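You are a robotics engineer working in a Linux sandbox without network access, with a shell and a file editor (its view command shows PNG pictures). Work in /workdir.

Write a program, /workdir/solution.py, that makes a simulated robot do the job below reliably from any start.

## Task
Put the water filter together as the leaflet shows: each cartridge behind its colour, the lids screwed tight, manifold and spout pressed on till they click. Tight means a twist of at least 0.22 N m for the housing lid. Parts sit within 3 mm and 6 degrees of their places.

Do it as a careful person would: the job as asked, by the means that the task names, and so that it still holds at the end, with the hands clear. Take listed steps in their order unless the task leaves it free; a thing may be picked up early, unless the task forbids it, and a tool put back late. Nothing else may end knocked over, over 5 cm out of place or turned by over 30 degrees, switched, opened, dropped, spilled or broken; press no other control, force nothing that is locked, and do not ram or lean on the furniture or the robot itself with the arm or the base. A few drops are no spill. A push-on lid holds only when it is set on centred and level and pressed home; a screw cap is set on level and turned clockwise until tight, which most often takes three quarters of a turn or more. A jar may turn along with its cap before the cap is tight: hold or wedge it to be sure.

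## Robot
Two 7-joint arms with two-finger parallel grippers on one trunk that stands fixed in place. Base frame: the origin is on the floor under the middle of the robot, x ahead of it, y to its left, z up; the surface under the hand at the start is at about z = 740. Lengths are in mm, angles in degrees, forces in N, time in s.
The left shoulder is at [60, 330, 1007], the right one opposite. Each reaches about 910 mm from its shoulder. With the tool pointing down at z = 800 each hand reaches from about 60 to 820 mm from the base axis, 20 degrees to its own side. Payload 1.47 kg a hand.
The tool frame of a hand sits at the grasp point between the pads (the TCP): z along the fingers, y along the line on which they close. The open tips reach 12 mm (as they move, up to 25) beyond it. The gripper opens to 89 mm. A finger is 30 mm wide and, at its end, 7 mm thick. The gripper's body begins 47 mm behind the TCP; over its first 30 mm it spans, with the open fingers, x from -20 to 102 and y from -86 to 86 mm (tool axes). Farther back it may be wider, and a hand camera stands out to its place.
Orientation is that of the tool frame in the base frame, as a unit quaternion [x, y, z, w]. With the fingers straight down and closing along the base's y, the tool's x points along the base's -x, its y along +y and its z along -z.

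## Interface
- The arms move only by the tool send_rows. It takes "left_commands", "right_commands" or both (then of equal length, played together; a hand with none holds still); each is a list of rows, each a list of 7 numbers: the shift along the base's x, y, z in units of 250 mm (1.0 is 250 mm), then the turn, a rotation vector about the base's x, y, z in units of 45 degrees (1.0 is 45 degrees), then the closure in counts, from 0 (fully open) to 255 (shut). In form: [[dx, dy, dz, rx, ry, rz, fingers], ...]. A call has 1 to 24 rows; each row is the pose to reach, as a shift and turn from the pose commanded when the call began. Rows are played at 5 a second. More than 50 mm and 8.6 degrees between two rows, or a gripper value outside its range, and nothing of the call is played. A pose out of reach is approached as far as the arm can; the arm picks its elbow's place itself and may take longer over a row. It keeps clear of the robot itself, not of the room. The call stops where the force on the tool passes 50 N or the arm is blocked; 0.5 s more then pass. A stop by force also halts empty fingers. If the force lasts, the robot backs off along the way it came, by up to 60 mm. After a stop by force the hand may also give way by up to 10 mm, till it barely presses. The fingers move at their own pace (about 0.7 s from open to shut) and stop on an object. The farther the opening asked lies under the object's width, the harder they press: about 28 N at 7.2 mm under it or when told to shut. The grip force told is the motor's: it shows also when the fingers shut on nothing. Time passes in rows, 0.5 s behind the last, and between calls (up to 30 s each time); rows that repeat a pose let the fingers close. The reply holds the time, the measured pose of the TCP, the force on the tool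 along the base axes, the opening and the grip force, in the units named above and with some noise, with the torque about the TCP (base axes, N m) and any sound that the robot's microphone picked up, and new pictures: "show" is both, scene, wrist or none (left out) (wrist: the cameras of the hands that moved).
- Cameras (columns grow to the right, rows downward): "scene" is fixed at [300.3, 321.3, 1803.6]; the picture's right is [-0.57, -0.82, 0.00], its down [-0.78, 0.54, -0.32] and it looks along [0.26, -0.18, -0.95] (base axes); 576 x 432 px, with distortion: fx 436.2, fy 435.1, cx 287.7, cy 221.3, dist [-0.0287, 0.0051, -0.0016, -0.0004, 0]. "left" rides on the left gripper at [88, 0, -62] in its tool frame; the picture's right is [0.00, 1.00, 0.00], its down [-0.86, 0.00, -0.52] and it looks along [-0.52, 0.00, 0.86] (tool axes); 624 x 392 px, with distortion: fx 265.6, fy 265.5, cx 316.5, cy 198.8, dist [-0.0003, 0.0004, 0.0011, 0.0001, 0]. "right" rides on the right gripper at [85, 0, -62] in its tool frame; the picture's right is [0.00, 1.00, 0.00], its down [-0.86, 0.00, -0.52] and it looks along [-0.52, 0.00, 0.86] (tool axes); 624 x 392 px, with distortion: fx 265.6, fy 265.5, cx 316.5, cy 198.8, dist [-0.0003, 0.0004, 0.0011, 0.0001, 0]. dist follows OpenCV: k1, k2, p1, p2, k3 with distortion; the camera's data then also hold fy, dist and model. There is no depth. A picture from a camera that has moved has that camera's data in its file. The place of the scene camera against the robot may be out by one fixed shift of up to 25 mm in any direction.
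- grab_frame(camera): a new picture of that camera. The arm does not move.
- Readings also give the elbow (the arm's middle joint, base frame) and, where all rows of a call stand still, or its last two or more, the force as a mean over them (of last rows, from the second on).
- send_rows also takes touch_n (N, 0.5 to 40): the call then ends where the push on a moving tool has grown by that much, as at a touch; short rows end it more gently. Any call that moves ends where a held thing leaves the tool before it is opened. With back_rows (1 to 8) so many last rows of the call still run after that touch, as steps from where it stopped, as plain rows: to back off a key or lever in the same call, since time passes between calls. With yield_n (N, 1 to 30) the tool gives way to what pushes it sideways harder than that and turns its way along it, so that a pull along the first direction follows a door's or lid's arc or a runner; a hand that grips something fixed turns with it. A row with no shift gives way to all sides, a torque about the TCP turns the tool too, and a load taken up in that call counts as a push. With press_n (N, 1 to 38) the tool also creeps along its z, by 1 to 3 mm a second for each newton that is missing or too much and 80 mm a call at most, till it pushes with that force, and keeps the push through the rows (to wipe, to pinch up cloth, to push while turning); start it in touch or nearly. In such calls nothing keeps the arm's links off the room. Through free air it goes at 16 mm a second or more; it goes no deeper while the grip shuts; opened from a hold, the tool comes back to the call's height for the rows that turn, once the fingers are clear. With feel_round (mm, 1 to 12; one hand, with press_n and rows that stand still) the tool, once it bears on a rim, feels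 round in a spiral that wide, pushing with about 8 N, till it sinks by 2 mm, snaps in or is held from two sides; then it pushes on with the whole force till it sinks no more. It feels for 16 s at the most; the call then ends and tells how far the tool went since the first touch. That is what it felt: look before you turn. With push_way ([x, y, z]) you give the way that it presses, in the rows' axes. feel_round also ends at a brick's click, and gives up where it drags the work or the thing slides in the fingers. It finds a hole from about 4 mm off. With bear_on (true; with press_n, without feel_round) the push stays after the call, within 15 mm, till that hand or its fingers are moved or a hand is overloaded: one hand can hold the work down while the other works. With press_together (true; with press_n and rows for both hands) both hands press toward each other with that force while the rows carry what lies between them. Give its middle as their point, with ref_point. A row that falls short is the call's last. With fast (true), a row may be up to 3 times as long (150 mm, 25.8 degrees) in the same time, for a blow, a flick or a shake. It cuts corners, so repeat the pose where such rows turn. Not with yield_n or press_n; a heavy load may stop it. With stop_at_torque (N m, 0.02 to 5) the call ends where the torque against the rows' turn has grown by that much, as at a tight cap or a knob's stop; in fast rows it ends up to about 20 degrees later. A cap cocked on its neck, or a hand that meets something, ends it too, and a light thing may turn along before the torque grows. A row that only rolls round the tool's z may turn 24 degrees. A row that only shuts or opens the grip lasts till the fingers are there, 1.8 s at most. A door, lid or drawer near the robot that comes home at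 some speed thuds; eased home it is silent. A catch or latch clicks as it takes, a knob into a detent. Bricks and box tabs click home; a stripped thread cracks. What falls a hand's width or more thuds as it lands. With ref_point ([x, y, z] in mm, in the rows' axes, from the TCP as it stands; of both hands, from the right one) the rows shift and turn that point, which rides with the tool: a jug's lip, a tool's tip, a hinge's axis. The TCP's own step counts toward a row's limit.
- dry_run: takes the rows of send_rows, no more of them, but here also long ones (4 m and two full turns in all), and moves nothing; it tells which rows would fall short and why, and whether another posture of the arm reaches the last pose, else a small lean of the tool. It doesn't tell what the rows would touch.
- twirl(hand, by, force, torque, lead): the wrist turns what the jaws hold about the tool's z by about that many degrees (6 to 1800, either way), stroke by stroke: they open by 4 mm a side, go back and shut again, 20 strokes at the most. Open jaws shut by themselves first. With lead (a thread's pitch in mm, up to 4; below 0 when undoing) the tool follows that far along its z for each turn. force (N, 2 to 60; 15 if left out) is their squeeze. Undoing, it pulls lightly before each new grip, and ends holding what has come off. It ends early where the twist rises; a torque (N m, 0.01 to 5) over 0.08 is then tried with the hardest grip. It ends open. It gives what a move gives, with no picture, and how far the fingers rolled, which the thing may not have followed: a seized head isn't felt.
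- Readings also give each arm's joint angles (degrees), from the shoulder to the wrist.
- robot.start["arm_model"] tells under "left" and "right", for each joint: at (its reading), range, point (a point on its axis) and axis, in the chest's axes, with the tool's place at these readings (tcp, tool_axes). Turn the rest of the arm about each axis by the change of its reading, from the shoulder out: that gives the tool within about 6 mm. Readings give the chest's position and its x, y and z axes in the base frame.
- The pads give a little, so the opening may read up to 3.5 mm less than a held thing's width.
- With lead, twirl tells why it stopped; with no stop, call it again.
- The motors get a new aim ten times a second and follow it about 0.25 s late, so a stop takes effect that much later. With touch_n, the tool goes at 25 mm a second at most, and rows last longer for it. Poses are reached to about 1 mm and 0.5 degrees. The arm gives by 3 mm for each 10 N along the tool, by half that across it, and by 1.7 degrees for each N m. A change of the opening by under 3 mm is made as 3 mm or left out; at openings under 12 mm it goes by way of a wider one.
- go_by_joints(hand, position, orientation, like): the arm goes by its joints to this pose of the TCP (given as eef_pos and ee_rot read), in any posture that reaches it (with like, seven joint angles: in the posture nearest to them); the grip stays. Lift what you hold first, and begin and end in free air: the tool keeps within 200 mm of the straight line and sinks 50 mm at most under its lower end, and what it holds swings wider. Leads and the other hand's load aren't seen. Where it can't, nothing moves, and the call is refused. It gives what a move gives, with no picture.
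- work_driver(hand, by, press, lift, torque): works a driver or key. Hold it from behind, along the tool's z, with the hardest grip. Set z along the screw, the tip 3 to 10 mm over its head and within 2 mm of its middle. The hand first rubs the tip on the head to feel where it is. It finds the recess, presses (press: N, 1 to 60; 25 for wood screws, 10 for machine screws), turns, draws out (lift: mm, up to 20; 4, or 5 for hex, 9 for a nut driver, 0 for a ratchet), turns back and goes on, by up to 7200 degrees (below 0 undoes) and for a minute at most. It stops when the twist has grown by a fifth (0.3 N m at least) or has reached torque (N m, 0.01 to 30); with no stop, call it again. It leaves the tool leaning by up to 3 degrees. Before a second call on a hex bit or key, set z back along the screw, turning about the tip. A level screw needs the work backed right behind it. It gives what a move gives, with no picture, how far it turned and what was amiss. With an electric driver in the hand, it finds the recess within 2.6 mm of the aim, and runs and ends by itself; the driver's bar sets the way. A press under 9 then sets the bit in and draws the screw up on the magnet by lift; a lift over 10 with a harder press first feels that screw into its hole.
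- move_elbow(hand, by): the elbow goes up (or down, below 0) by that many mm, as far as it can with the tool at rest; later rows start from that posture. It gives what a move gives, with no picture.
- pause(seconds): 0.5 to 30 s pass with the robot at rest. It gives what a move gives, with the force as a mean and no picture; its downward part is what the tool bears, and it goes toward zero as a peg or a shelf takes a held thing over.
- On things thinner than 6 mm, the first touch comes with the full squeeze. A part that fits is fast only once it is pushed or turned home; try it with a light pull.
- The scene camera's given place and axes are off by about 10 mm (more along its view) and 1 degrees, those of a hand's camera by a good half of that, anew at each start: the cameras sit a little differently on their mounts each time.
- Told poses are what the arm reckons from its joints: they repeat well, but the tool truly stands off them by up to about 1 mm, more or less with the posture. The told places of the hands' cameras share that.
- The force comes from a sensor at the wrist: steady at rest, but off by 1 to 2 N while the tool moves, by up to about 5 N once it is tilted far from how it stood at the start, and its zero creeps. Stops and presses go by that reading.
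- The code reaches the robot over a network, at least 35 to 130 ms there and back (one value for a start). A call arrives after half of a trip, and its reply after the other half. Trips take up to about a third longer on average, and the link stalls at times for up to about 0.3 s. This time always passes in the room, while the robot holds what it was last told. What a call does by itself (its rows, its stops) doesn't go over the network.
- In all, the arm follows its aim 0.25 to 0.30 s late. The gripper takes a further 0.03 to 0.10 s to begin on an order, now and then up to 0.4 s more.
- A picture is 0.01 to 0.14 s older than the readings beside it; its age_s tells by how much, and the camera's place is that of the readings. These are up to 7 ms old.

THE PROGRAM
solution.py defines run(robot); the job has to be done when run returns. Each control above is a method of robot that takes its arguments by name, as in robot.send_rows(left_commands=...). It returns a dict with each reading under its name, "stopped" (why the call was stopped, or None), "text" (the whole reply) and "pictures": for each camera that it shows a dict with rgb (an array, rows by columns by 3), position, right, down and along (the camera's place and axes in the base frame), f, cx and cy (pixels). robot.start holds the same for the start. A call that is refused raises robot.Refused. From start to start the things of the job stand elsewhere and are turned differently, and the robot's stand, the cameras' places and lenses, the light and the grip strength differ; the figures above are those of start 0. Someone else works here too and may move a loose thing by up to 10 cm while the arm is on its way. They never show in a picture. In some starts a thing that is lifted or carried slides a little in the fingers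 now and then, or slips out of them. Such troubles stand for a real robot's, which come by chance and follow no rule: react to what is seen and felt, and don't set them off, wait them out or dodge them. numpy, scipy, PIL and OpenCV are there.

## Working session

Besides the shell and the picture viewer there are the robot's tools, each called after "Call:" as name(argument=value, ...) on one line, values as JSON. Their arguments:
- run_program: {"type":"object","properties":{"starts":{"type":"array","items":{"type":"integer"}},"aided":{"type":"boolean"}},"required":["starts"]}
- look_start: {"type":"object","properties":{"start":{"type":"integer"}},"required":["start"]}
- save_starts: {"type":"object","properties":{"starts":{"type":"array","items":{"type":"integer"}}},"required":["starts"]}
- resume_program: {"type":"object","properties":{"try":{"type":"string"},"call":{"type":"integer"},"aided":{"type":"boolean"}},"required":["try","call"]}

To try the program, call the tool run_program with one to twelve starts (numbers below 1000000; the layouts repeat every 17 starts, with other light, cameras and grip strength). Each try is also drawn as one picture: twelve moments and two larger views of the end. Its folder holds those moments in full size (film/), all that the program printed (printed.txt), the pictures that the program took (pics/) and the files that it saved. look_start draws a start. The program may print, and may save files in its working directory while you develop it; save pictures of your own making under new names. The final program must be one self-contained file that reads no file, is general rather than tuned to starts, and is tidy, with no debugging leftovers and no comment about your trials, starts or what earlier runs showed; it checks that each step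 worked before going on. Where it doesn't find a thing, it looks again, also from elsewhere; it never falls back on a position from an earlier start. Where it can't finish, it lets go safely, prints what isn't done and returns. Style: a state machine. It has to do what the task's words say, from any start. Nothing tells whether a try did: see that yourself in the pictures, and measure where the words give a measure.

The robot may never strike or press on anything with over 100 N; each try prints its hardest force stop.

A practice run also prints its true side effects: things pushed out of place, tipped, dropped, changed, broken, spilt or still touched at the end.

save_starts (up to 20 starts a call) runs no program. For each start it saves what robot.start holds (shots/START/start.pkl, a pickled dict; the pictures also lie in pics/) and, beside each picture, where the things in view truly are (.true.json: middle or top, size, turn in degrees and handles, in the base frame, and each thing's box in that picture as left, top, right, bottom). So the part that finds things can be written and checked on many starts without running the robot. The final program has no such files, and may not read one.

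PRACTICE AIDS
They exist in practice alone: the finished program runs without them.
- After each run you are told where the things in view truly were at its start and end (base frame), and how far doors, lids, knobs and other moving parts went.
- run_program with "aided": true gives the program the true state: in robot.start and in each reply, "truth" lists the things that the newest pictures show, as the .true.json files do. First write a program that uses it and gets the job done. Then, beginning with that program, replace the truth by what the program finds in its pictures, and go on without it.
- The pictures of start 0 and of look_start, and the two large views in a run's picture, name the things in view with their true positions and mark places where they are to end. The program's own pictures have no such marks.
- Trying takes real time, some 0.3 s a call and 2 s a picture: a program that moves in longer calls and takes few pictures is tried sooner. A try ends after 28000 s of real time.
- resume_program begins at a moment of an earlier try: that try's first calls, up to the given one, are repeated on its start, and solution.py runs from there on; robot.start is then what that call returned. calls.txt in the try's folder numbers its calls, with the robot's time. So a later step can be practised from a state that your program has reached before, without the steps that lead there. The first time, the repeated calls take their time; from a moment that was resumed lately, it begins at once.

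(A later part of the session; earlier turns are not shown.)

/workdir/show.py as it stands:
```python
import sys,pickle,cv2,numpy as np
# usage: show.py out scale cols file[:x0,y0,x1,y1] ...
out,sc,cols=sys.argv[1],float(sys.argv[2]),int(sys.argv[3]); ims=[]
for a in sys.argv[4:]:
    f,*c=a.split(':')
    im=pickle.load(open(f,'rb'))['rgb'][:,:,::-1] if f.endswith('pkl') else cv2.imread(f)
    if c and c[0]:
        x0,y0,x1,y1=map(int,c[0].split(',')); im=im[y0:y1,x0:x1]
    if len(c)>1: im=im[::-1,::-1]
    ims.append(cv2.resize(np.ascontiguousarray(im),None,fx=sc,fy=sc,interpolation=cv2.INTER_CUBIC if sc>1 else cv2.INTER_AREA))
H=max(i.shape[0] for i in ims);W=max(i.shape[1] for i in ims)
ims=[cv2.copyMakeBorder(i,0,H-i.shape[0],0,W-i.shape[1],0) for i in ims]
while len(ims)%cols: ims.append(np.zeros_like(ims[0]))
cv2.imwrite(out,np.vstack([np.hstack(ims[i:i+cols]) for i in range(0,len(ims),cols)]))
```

Call:
run_program(starts=[8], aided=true)

```text
start 8: the program ran to its end; ended at 120 s after 82 calls; force stops 0; side effects: none; picture: runs/019_start8/film.png
truly, at the start (base frame, mm): water filter base middle [631.0, 99.0, 817.0], turned -94.0 degrees; sediment cartridge middle [730.0, 445.0, 796.0], turned 35.0 degrees; sealing ring middle [845.0, 398.0, 751.0], turned 77.0 degrees; carbon cartridge middle [745.0, 327.0, 796.0], turned -90.0 degrees; sealing ring middle [829.0, 500.0, 754.0], turned -73.0 degrees; mineral cartridge middle [700.0, 640.0, 790.0], turned -36.0 degrees; sealing ring middle [717.0, 516.0, 754.0], turned 79.0 degrees; housing lid middle [588.0, -132.0, 772.0], turned -86.0 degrees; housing lid middle [594.0, -215.0, 772.0], turned -86.0 degrees; housing lid middle [599.0, -297.0, 772.0], turned -86.0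 degrees; pipe manifold middle [683.0, -209.0, 767.0], turned -86.0 degrees; swivel spout middle [758.0, -200.0, 795.0], turned -176.0 degrees; filter lid tray middle [668.0, -210.0, 758.0], turned -86.0 degrees
truly, at the end (base frame, mm): water filter base middle [631.0, 99.0, 817.0], turned -94.0 degrees; sediment cartridge middle [730.0, 445.0, 796.0], turned 35.0 degrees; sealing ring middle [845.0, 398.0, 751.0], turned 77.0 degrees; carbon cartridge middle [745.0, 327.0, 796.0], turned -90.0 degrees; sealing ring middle [829.0, 500.0, 754.0], turned -73.0 degrees; mineral cartridge middle [700.0, 640.0, 790.0], turned -36.0 degrees; sealing ring middle [717.0, 516.0, 754.0], turned 79.0 degrees; housing lid middle [588.0, -132.0, 772.0], turned -86.0 degrees; housing lid middle [594.0, -215.0, 772.0], turned -86.0 degrees; housing lid middle [599.0, -297.0, 772.0], turned -86.0 degrees; pipe manifold middle [683.0, -209.0, 767.0], turned -86.0 degrees; swivel spout middle [758.0, -200.0, 795.0], turned -176.0 degrees; filter lid tray middle [668.0, -210.0, 758.0], turned -86.0 degrees; water filter leaflet middle [970.0, 82.0, 873.0], turned -87.0 degrees; cartridge tray middle [685.0, 410.0, 748.0], turned -90.0 degrees
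38.7, 110.3, -8.0, 79.5, -145.2] 178
cal0 [ 571.6   78.3 1019.6] 29 [61.2, 24.7, -45.5, 83.3, 17.5, 79.8, -162.0] 88
cal1 [517.9  75.1 930.9] 32 [82.7, 3.0, -50.7, 127.4, -18.6, 33.6, -130.8] 251
cal2 [571.7  78.  939.7] 29 [62.1, 26.5, -43.9, 94.4, 19.6, 67.0, -163.5] 122
cal3 [594.6  55.2 940.3] 113 [66.4, 38.5, -54.9, 84.0, 31.9, 74.0, -85.2] 93
cal4 [596.  103.3 939.5] 294 [76.1, 56.0, -83.7, 87.7, 55.5, 85.9, 82.4] 112
sv1 [ 429.5  329.9 1069.7] 28 [139.1, 26.3, -147.7, 120.9, 14.0, 81.9, -165.2] 222
sv2 [ 520.1  519.3 1070.7] 28 [124.4, -4.5, -145.2, 95.5, -2.6, 80.9, -150.0] 124
sed0 [729.4 446.9 939.9] 28 [153.6, -52.3, -143.7, 50.4, -28.2, 84.1, -141.4] 19
sed1 [731.  444.1 939.2] 110 [153.6, -53.2, -142.2, 49.3, -29.6, 84.9, -58.8] 18
car0 [744.6 326.3 939.8] 28 [161.2, -58.6, -129.5, 44.5, -41.1, 89.6, -138.1] 13
car1 [745.2 327.4 939.8] 110 [163.9, -56.4, -138.5, 44.4, -33.4, 87.8, -59.0] 12
min0 [685.6 634.3 940.1] 28 [140.8, -62.7, -132.6, 33.2, -40.8, 93.0, -141.4] 3
min1 [687.4 632.7 939.9] 110 [143.2, -63.4, -136.7, 30.0, -37.9, 93.7, -60.6] 1
ring00 [755.1 390.3 925.3] 28 [159.2, -64.2, -126.8, 36.1, -45.9, 91.8, -140.1] 5
ring01 [755.5 390.7 925.2] 110 [162.5, -62.7, -137.6, 34.2, -36.7, 90.7, -60.0] 3
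ring10 [745.6 481.3 924.8] 110 [157.6, -65.5, -137.7, 28.0, -37.8, 92.8, -61.7] 1
ring11 [745.9 481.4 925.1] 28 [159.5, -69.1, -131.1, 21.1, -45.1, 96.4, -144.3] 0
ring20 [717.7 516.1 925.2] 28 [139.9, -62.6, -116.4, 48.3, -52.5, 90.5, -134.0] 19
ring21 [717.8 515.6 925. ] 110 [141.6, -60.8, -122.3, 47.8, -47.3, 89.2, -53.6] 17
sv1 [ 480.6 -129.7 1070.6] 28 [24.8, -2.6, 0.6, 102.9, 0.2, 79.8, -151.9] 150
cal0 [ 571.2   81.1 1020.3] 43 [35.8, 43.1, 6.5, 46.3, -4.4, 90.7, -135.4] 13
cal1 [516.9  84.4 929.7] 46 [45.1, 20.7, 2.1, 101.4, -25.0, 46.3, -113.6] 148
cal2 [572.   80.8 939.8] 43 [34.2, 40.4, 7.5, 64.2, -5.0, 75.7, -134.7] 40
cal3 [597.4 104.5 939.6] 133 [40.8, 53.9, -5.1, 40.9, 4.5, 85.4, -48.6] 7
cal4 [592.8  54.7 941.3] 315 [57.2, 45.9, -38.4, 62.5, 27.4, 79.8, 122.2] 39
lid0 [ 588.9 -132.3  891.1] 28 [22.5, 22.1, -2.2, 100.7, 0.9, 57.2, -152.2] 142
lid1 [ 593.6 -214.8  891. ] 98 [23.3, 18.9, -12.3, 106.0, 4.8, 55.4, -85.0] 161
man0 [ 683.3 -208.5  899.9] 97 [20.4, 36.9, -13.2, 77.1, 8.5, 67.4, -87.6] 70
man1 [ 683.2 -208.9  900. ] 41 [12.3, 35.9, -2.0, 77.8, 1.4, 66.4, -140.1] 72
sp0 [ 757.  -234.2  900. ] 38 [8.3, 59.6, -1.5, 37.1, 1.5, 83.5, -142.8] 4
sp1 [ 758.7 -232.1  899.5] 138 [12.0, 61.8, -12.8, 33.8, 11.2, 85.3, -44.6] 2
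```

```bash
cd /workdir; cat runs/019_start8/printed.txt; python show.py tmp/a.png 0.45 5 $(ls -tr runs/019_start8/*.pkl | sed 's/$/::r/')
```

```text
sv0 [ 399.8 -300.4 1070.2] 28 [14.9, -27.3, -7.8, 125.7, -3.5, 81.2, -148.5] 241
sv0 [ 430.1  109.8 1070.2] 28 [74.1, -12.8, -38.7, 110.3, -8.0, 79.5, -145.2] 178
cal0 [ 571.6   78.3 1019.6] 29 [61.2, 24.7, -45.5, 83.3, 17.5, 79.8, -162.0] 88
cal1 [517.9  75.1 930.9] 32 [82.7, 3.0, -50.7, 127.4, -18.6, 33.6, -130.8] 251
cal2 [571.7  78.  939.7] 29 [62.1, 26.5, -43.9, 94.4, 19.6, 67.0, -163.5] 122
cal3 [594.6  55.2 940.3] 113 [66.4, 38.5, -54.9, 84.0, 31.9, 74.0, -85.2] 93
cal4 [596.  103.3 939.5] 294 [76.1, 56.0, -83.7, 87.7, 55.5, 85.9, 82.4] 112
sv1 [ 429.5  329.9 1069.7] 28 [139.1, 26.3, -147.7, 120.9, 14.0, 81.9, -165.2] 222
sv2 [ 520.1  519.3 1070.7] 28 [124.4, -4.5, -145.2, 95.5, -2.6, 80.9, -150.0] 124
sed0 [729.4 446.9 939.9] 28 [153.6, -52.3, -143.7, 50.4, -28.2, 84.1, -141.4] 19
sed1 [731.  444.1 939.2] 110 [153.6, -53.2, -142.2, 49.3, -29.6, 84.9, -58.8] 18
car0 [744.6 326.3 939.8] 28 [161.2, -58.6, -129.5, 44.5, -41.1, 89.6, -138.1] 13
car1 [745.2 327.4 939.8] 110 [163.9, -56.4, -138.5, 44.4, -33.4, 87.8, -59.0] 12
min0 [685.6 634.3 940.1] 28 [140.8, -62.7, -132.6, 33.2, -40.8, 93.0, -141.4] 3
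min1 [687.4 632.7 939.9] 110 [143.2, -63.4, -136.7, 30.0, -37.9, 93.7, -60.6] 1
ring00 [755.1 390.3 925.3] 28 [159.2, -64.2, -126.8, 36.1, -45.9, 91.8, -140.1] 5
ring01 [755.5 390.7 925.2] 110 [162.5, -62.7, -137.6, 34.2, -36.7, 90.7, -60.0] 3
ring10 [745.6 481.3 924.8] 110 [157.6, -65.5, -137.7, 28.0, -37.8, 92.8, -61.7] 1
ring11 [745.9 481.4 925.1] 28 [159.5, -69.1, -131.1, 21.1, -45.1, 96.4, -144.3] 0
ring20 [717.7 516.1 925.2] 28 [139.9, -62.6, -116.4, 48.3, -52.5, 90.5, -134.0] 19
ring21 [717.8 515.6 925. ] 110 [141.6, -60.8, -122.3, 47.8, -47.3, 89.2, -53.6] 17
sv1 [ 480.6 -129.7 1070.6] 28 [24.8, -2.6, 0.6, 102.9, 0.2, 79.8, -151.9] 150
cal0 [ 571.2   81.1 1020.3] 43 [35.8, 43.1, 6.5, 46.3, -4.4, 90.7, -135.4] 13
cal1 [516.9  84.4 929.7] 46 [45.1, 20.7, 2.1, 101.4, -25.0, 46.3, -113.6] 148
cal2 [572.   80.8 939.8] 43 [34.2, 40.4, 7.5, 64.2, -5.0, 75.7, -134.7] 40
cal3 [597.4 104.5 939.6] 133 [40.8, 53.9, -5.1, 40.9, 4.5, 85.4, -48.6] 7
cal4 [592.8  54.7 941.3] 315 [57.2, 45.9, -38.4, 62.5, 27.4, 79.8, 122.2] 39
lid0 [ 588.9 -132.3  891.1] 28 [22.5, 22.1, -2.2, 100.7, 0.9, 57.2, -152.2] 142
lid1 [ 593.6 -214.8  891. ] 98 [23.3, 18.9, -12.3, 106.0, 4.8, 55.4, -85.0] 161
man0 [ 683.3 -208.5  899.9] 97 [20.4, 36.9, -13.2, 77.1, 8.5, 67.4, -87.6] 70
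man1 [ 683.2 -208.9  900. ] 41 [12.3, 35.9, -2.0, 77.8, 1.4, 66.4, -140.1] 72
sp0 [ 757.  -234.2  900. ] 38 [8.3, 59.6, -1.5, 37.1, 1.5, 83.5, -142.8] 4
sp1 [ 758.7 -232.1  899.5] 138 [12.0, 61.8, -12.8, 33.8, 11.2, 85.3, -44.6] 2
```

View /workdir/tmp/a.png

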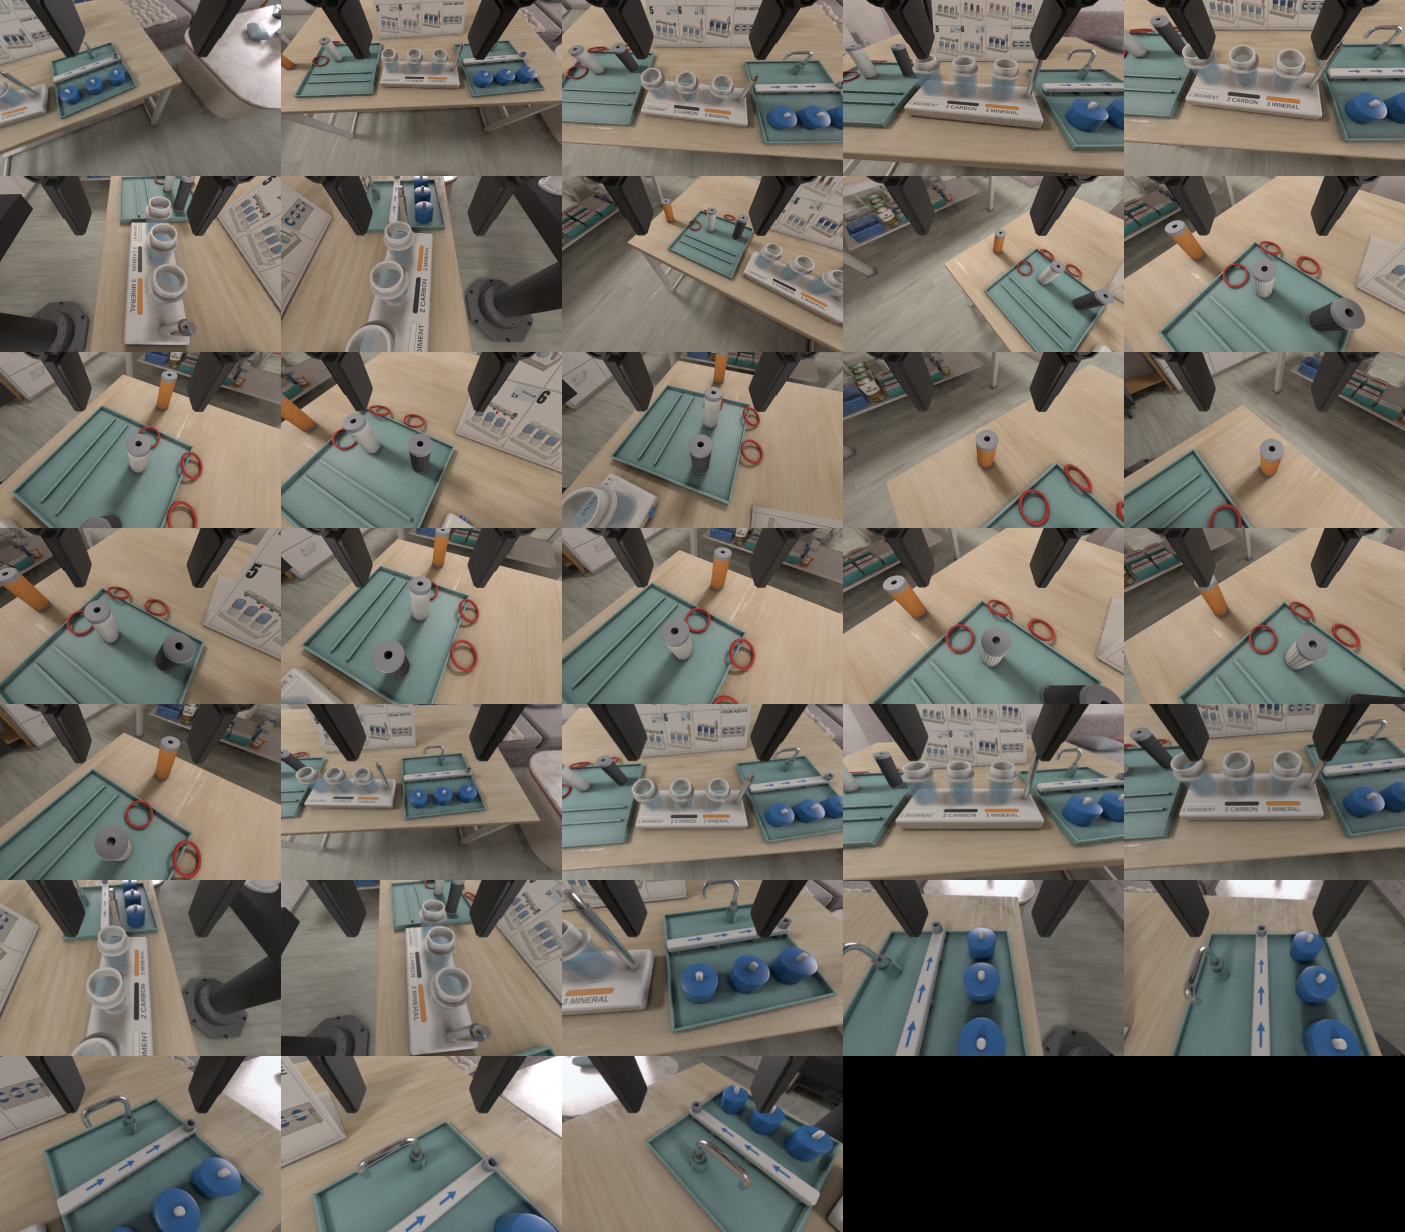

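```bash
cd /workdir && sed -i '/print(name, a.pose.p/d' collect.py && cp collect.py solution.py
```

```text
(no output)
```

Call:
run_program(starts=[1,3,6,9,11,12,14], aided=true)

```text
start 1: the program ran to its end; ended at 122 s after 82 calls; force stops 0; side effects: none; picture: runs/020_start1/film.png
truly, at the start (base frame, mm): water filter base middle [570.0, -1.0, 817.0], turned -82.0 degrees; sediment cartridge middle [645.0, 310.0, 796.0], turned -90.0 degrees; sealing ring middle [442.0, 142.0, 742.0], turned 10.0 degrees; carbon cartridge middle [645.0, 227.0, 796.0], turned -90.0 degrees; sealing ring middle [714.0, 402.0, 758.0], turned -147.0 degrees; mineral cartridge middle [645.0, 393.0, 796.0], turned -90.0 degrees; sealing ring middle [617.0, 479.0, 742.0], turned 15.0 degrees; housing lid middle [483.0, -229.0, 772.0], turned -88.0 degrees; housing lid middle [486.0, -312.0, 772.0], turned -88.0 degrees; housing lid middle [489.0, -395.0, 772.0], turned -88.0 degrees; pipe manifold middle [576.0, -308.0, 767.0], turned -88.0 degrees; swivel spout middle [650.0, -302.0, 795.0], turned -178.0 degrees; filter lid tray middle [561.0, -309.0, 758.0], turned -88.0 degrees
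truly, at the end (base frame, mm): water filter base middle [570.0, -1.0, 817.0], turned -82.0 degrees; sediment cartridge middle [645.0, 310.0, 796.0], turned -90.0 degrees; sealing ring middle [442.0, 142.0, 742.0], turned 10.0 degrees; carbon cartridge middle [645.0, 227.0, 796.0], turned -90.0 degrees; sealing ring middle [714.0, 402.0, 758.0], turned -147.0 degrees; mineral cartridge middle [645.0, 393.0, 796.0], turned -90.0 degrees; sealing ring middle [617.0, 479.0, 742.0], turned 15.0 degrees; housing lid middle [483.0, -229.0, 772.0], turned -88.0 degrees; housing lid middle [486.0, -312.0, 772.0], turned -88.0 degrees; housing lid middle [489.0, -395.0, 772.0], turned -88.0 degrees; pipe manifold middle [576.0, -308.0, 767.0], turned -88.0 degrees; swivel spout middle [650.0, -302.0, 795.0], turned -178.0 degrees; filter lid tray middle [561.0, -309.0, 758.0], turned -88.0 degrees; cartridge tray middle [585.0, 310.0, 748.0], turned -90.0 degrees; water filter leaflet middle [845.0, 11.0, 873.0], turned -93.0 degrees

start 3: the program ran to its end; ended at 122 s after 82 calls; force stops 0; side effects: none; picture: runs/020_start3/film.png
truly, at the start (base frame, mm): water filter base middle [572.0, 159.0, 817.0], turned -94.0 degrees; sediment cartridge middle [632.0, 481.0, 796.0], turned -70.0 degrees; sealing ring middle [636.0, 635.0, 742.0], turned 162.0 degrees; carbon cartridge middle [628.0, 365.0, 796.0], turned 31.0 degrees; sealing ring middle [763.0, 517.0, 742.0], turned -46.0 degrees; mineral cartridge middle [645.0, 543.0, 796.0], turned -90.0 degrees; sealing ring middle [501.0, 584.0, 758.0], turned -178.0 degrees; housing lid middle [489.0, -89.0, 772.0], turned 84.0 degrees; housing lid middle [507.0, -166.0, 772.0],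 turned -89.0 degrees; housing lid middle [508.0, -249.0, 772.0], turned -89.0 degrees; pipe manifold middle [597.0, -164.0, 767.0], turned -89.0 degrees; swivel spout middle [672.0, -159.0, 795.0], turned -179.0 degrees; cartridge tray middle [585.0, 460.0, 748.0], turned -90.0 degrees; filter lid tray middle [582.0, -165.0, 758.0], turned -89.0 degrees
truly, at the end (base frame, mm): water filter base middle [572.0, 159.0, 817.0], turned -94.0 degrees; sediment cartridge middle [632.0, 481.0, 796.0], turned -70.0 degrees; sealing ring middle [636.0, 635.0, 742.0], turned 162.0 degrees; carbon cartridge middle [628.0, 365.0, 796.0], turned 31.0 degrees; sealing ring middle [763.0, 517.0, 742.0], turned -46.0 degrees; mineral cartridge middle [645.0, 543.0, 796.0], turned -90.0 degrees; sealing ring middle [501.0, 584.0, 758.0], turned -178.0 degrees; housing lid middle [489.0, -89.0, 772.0], turned 84.0 degrees; housing lid middle [507.0, -166.0, 772.0], turned -89.0 degrees; housing lid middle [508.0, -249.0, 772.0], turned -89.0 degrees; pipe manifold middle [597.0, -164.0, 767.0], turned -89.0 degrees; swivel spout middle [672.0, -159.0, 795.0], turned -179.0 degrees; filter lid tray middle [582.0, -165.0, 758.0], turned -89.0 degrees; cartridge tray middle [585.0, 460.0, 748.0], turned -90.0 degrees; water filter leaflet middle [870.0, 177.0, 873.0], turned -96.0 degrees

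start 6: the program ran to its end; ended at 125 s after 83 calls; force stops 0; side effects: none; picture: runs/020_start6/film.png
truly, at the start (base frame, mm): water filter base middle [452.0, 198.0, 817.0], turned -91.0 degrees; sediment cartridge middle [545.0, 510.0, 796.0], turned -90.0 degrees; sealing ring middle [472.0, 658.0, 753.0], turned 77.0 degrees; carbon cartridge middle [563.0, 410.0, 796.0], turned 134.0 degrees; sealing ring middle [340.0, 274.0, 742.0], turned 12.0 degrees; mineral cartridge middle [545.0, 593.0, 796.0], turned -90.0 degrees; sealing ring middle [487.0, 420.0, 748.0], turned 75.0 degrees; housing lid middle [437.0, -30.0, 772.0], turned -115.0 degrees; housing lid middle [410.0, -110.0, 772.0], turned -90.0 degrees; housing lid middle [410.0, -193.0, 772.0], turned -90.0 degrees; pipe manifold middle [500.0, -110.0, 767.0], turned -90.0 degrees; swivel spout middle [575.0, -106.0, 795.0], turned -180.0 degrees; filter lid tray middle [485.0, -110.0, 758.0], turned -90.0 degrees; cartridge tray middle [485.0, 510.0, 748.0], turned -90.0 degrees; water filter leaflet middle [769.0, 227.0, 873.0], turned -91.0 degrees
truly, at the end (base frame, mm): water filter base middle [452.0, 198.0, 817.0], turned -91.0 degrees; sediment cartridge middle [545.0, 510.0, 796.0], turned -90.0 degrees; sealing ring middle [472.0, 658.0, 753.0], turned 77.0 degrees; carbon cartridge middle [563.0, 410.0, 796.0], turned 134.0 degrees; sealing ring middle [340.0, 274.0, 742.0], turned 12.0 degrees; mineral cartridge middle [545.0, 593.0, 796.0], turned -90.0 degrees; sealing ring middle [487.0, 420.0, 748.0], turned 75.0 degrees; housing lid middle [437.0, -30.0, 772.0], turned -115.0 degrees; housing lid middle [410.0, -110.0, 772.0], turned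 -90.0 degrees; housing lid middle [410.0, -193.0, 772.0], turned -90.0 degrees; pipe manifold middle [500.0, -110.0, 767.0], turned -90.0 degrees; swivel spout middle [575.0, -106.0, 795.0], turned -180.0 degrees; filter lid tray middle [485.0, -110.0, 758.0], turned -90.0 degrees; cartridge tray middle [485.0, 510.0, 748.0], turned -90.0 degrees; water filter leaflet middle [769.0, 227.0, 873.0], turned -91.0 degrees

start 9: the program ran to its end; ended at 121 s after 82 calls; force stops 0; side effects: none; picture: runs/020_start9/film.png
truly, at the start (base frame, mm): water filter base middle [435.0, 160.0, 817.0], turned -90.0 degrees; sediment cartridge middle [523.0, 465.0, 796.0], turned 18.0 degrees; sealing ring middle [457.0, 566.0, 758.0], turned 89.0 degrees; carbon cartridge middle [543.0, 377.0, 796.0], turned -89.0 degrees; sealing ring middle [363.0, 465.0, 755.0], turned 149.0 degrees; mineral cartridge middle [535.0, 549.0, 796.0], turned -72.0 degrees; sealing ring middle [361.0, 364.0, 756.0], turned 141.0 degrees; housing lid middle [404.0, -72.0, 772.0], turned -94.0 degrees; housing lid middle [398.0, -155.0, 772.0], turned -94.0 degrees; housing lid middle [392.0, -238.0, 772.0], turned -94.0 degrees; pipe manifold middle [488.0, -161.0, 767.0], turned -94.0 degrees; swivel spout middle [563.0, -162.0, 795.0], turned 176.0 degrees; cartridge tray middle [482.0, 459.0, 748.0], turned -89.0 degrees; filter lid tray middle [473.0, -160.0, 758.0], turned -94.0 degrees; water filter leaflet middle [748.0, 163.0, 873.0], turned -94.0 degrees
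truly, at the end (base frame, mm): water filter base middle [435.0, 160.0, 817.0], turned -90.0 degrees; sediment cartridge middle [523.0, 465.0, 796.0], turned 18.0 degrees; sealing ring middle [457.0, 566.0, 758.0], turned 89.0 degrees; carbon cartridge middle [543.0, 377.0, 796.0], turned -89.0 degrees; sealing ring middle [363.0, 465.0, 755.0], turned 149.0 degrees; mineral cartridge middle [535.0, 549.0, 796.0], turned -72.0 degrees; sealing ring middle [361.0, 364.0, 756.0], turned 141.0 degrees; housing lid middle [404.0, -72.0, 772.0], turned -94.0 degrees; housing lid middle [398.0, -155.0, 772.0], turned -94.0 degrees; housing lid middle [392.0, -238.0, 772.0], turned -94.0 degrees; pipe manifold middle [488.0, -161.0, 767.0], turned -94.0 degrees; swivel spout middle [563.0, -162.0, 795.0], turned 176.0 degrees; filter lid tray middle [473.0, -160.0, 758.0], turned -94.0 degrees; cartridge tray middle [482.0, 459.0, 748.0], turned -89.0 degrees; water filter leaflet middle [748.0, 163.0, 873.0], turned -94.0 degrees

start 11: the program ran to its end; ended at 128 s after 83 calls; force stops 0; side effects: none; picture: runs/020_start11/film.png
truly, at the start (base frame, mm): water filter base middle [496.0, 101.0, 817.0], turned -97.0 degrees; sediment cartridge middle [580.0, 440.0, 796.0], turned -62.0 degrees; sealing ring middle [633.0, 223.0, 742.0], turned 26.0 degrees; carbon cartridge middle [600.0, 351.0, 796.0], turned -45.0 degrees; sealing ring middle [421.0, 438.0, 755.0], turned 91.0 degrees; mineral cartridge middle [466.0, 612.0, 790.0], turned -116.0 degrees; sealing ring middle [679.0, 538.0, 752.0], turned -128.0 degrees; housing lid middle [451.0, -131.0, 772.0], turned -90.0 degrees; housing lid middle [450.0, -214.0, 772.0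], turned -90.0 degrees; housing lid middle [450.0, -297.0, 772.0], turned -90.0 degrees; pipe manifold middle [540.0, -214.0, 767.0], turned -90.0 degrees; swivel spout middle [615.0, -210.0, 795.0], turned -180.0 degrees; water filter leaflet middle [794.0, 108.0, 873.0], turned -87.0 degrees; cartridge tray middle [535.0, 410.0, 748.0], turned -90.0 degrees; filter lid tray middle [525.0, -214.0, 758.0], turned -90.0 degrees
truly, at the end (base frame, mm): water filter base middle [496.0, 101.0, 817.0], turned -97.0 degrees; sediment cartridge middle [580.0, 440.0, 796.0], turned -62.0 degrees; sealing ring middle [633.0, 223.0, 742.0], turned 26.0 degrees; carbon cartridge middle [600.0, 351.0, 796.0], turned -45.0 degrees; sealing ring middle [421.0, 438.0, 755.0], turned 91.0 degrees; mineral cartridge middle [466.0, 612.0, 790.0], turned -116.0 degrees; sealing ring middle [679.0, 538.0, 752.0], turned -128.0 degrees; housing lid middle [451.0, -131.0, 772.0], turned -90.0 degrees; housing lid middle [450.0, -214.0, 772.0], turned -90.0 degrees; housing lid middle [450.0, -297.0, 772.0], turned -90.0 degrees; pipe manifold middle [540.0, -214.0, 767.0], turned -90.0 degrees; swivel spout middle [615.0, -210.0, 795.0], turned -180.0 degrees; filter lid tray middle [525.0, -214.0, 758.0], turned -90.0 degrees; cartridge tray middle [535.0, 410.0, 748.0], turned -90.0 degrees; water filter leaflet middle [794.0, 108.0, 873.0], turned -87.0 degrees

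start 12: the program ran to its end; ended at 126 s after 83 calls; force stops 0; side effects: none; picture: runs/020_start12/film.png
truly, at the start (base frame, mm): water filter base middle [561.0, 95.0, 817.0], turned -90.0 degrees; sediment cartridge middle [630.0, 441.0, 796.0], turned -7.0 degrees; sealing ring middle [730.0, 393.0, 742.0], turned 75.0 degrees; carbon cartridge middle [616.0, 312.0, 796.0], turned -92.0 degrees; sealing ring middle [428.0, 201.0, 742.0], turned -173.0 degrees; mineral cartridge middle [766.0, 473.0, 790.0], turned -174.0 degrees; sealing ring middle [456.0, 393.0, 753.0], turned -74.0 degrees; housing lid middle [526.0, -127.0, 772.0], turned -108.0 degrees; housing lid middle [521.0, -224.0, 772.0], turned 94.0 degrees; housing lid middle [520.0, -304.0, 772.0], turned 94.0 degrees; pipe manifold middle [592.0, -216.0, 767.0], turned -90.0 degrees; swivel spout middle [667.0, -211.0, 795.0], turned -179.0 degrees; filter lid tray middle [577.0, -216.0, 758.0], turned -90.0 degrees
truly, at the end (base frame, mm): water filter base middle [561.0, 95.0, 817.0], turned -90.0 degrees; sediment cartridge middle [630.0, 441.0, 796.0], turned -7.0 degrees; sealing ring middle [730.0, 393.0, 742.0], turned 75.0 degrees; carbon cartridge middle [616.0, 312.0, 796.0], turned -92.0 degrees; sealing ring middle [428.0, 201.0, 742.0], turned -173.0 degrees; mineral cartridge middle [766.0, 473.0, 790.0], turned -174.0 degrees; sealing ring middle [456.0, 393.0, 753.0], turned -74.0 degrees; housing lid middle [526.0, -127.0, 772.0], turned -108.0 degrees; housing lid middle [521.0, -224.0, 772.0], turned 94.0 degrees; housing lid middle [520.0, -304.0, 772.0], turned 94.0 degrees; pipe manifold middle [592.0, -216.0, 767.0], turned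 -90.0 degrees; swivel spout middle [667.0, -211.0, 795.0], turned -179.0 degrees; filter lid tray middle [577.0, -216.0, 758.0], turned -90.0 degrees; cartridge tray middle [560.0, 397.0, 748.0], turned -92.0 degrees; water filter leaflet middle [851.0, 85.0, 873.0], turned -85.0 degrees

start 14: the program ran to its end; ended at 106 s after 80 calls; force stops 0; side effects: none; picture: runs/020_start14/film.png
truly, at the start (base frame, mm): water filter base middle [526.0, 10.0, 817.0], turned -88.0 degrees; sediment cartridge middle [577.0, 308.0, 796.0], turned 31.0 degrees; sealing ring middle [390.0, 373.0, 754.0], turned 84.0 degrees; carbon cartridge middle [595.0, 227.0, 796.0], turned -90.0 degrees; sealing ring middle [469.0, 356.0, 755.0], turned -157.0 degrees; mineral cartridge middle [526.0, 527.0, 790.0], turned -96.0 degrees; sealing ring middle [390.0, 134.0, 742.0], turned 137.0 degrees; housing lid middle [450.0, -222.0, 772.0], turned -95.0 degrees; housing lid middle [443.0, -305.0, 772.0], turned -95.0 degrees; housing lid middle [450.0, -392.0, 772.0], turned 81.0 degrees; pipe manifold middle [533.0, -312.0, 767.0], turned -95.0 degrees; swivel spout middle [608.0, -314.0, 795.0], turned 176.0 degrees; cartridge tray middle [535.0, 310.0, 748.0], turned -90.0 degrees; filter lid tray middle [518.0, -311.0, 758.0], turned -95.0 degrees
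truly, at the end (base frame, mm): water filter base middle [526.0, 10.0, 817.0], turned -88.0 degrees; sediment cartridge middle [577.0, 308.0, 796.0], turned 31.0 degrees; sealing ring middle [390.0, 373.0, 754.0], turned 84.0 degrees; carbon cartridge middle [595.0, 227.0, 796.0], turned -90.0 degrees; sealing ring middle [469.0, 356.0, 755.0], turned -157.0 degrees; mineral cartridge middle [526.0, 527.0, 790.0], turned -96.0 degrees; sealing ring middle [390.0, 134.0, 742.0], turned 137.0 degrees; housing lid middle [450.0, -222.0, 772.0], turned -95.0 degrees; housing lid middle [443.0, -305.0, 772.0], turned -95.0 degrees; housing lid middle [450.0, -392.0, 772.0], turned 81.0 degrees; pipe manifold middle [533.0, -312.0, 767.0], turned -95.0 degrees; swivel spout middle [608.0, -314.0, 795.0], turned 176.0 degrees; filter lid tray middle [518.0, -311.0, 758.0], turned -95.0 degrees; cartridge tray middle [535.0, 310.0, 748.0], turned -90.0 degrees; water filter leaflet middle [811.0, -20.0, 873.0], turned -95.0 degrees
```

```bash
cd /workdir; ls -d runs/02*
```

```text
runs/020_start1
runs/020_start11
runs/020_start12
runs/020_start14
runs/020_start3
runs/020_start6
runs/020_start9
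```

```bash
cd /workdir; python show.py tmp/a.png 2 2 runs/020_start1/l_cal2.pkl:150,100,480,300:r runs/020_start6/r_cal2.pkl:150,100,480,300:r runs/020_start12/l_cal3.pkl:150,20,480,300:r runs/020_start14/r_cal3.pkl:150,20,480,300:r
```

```text
(no output)
```

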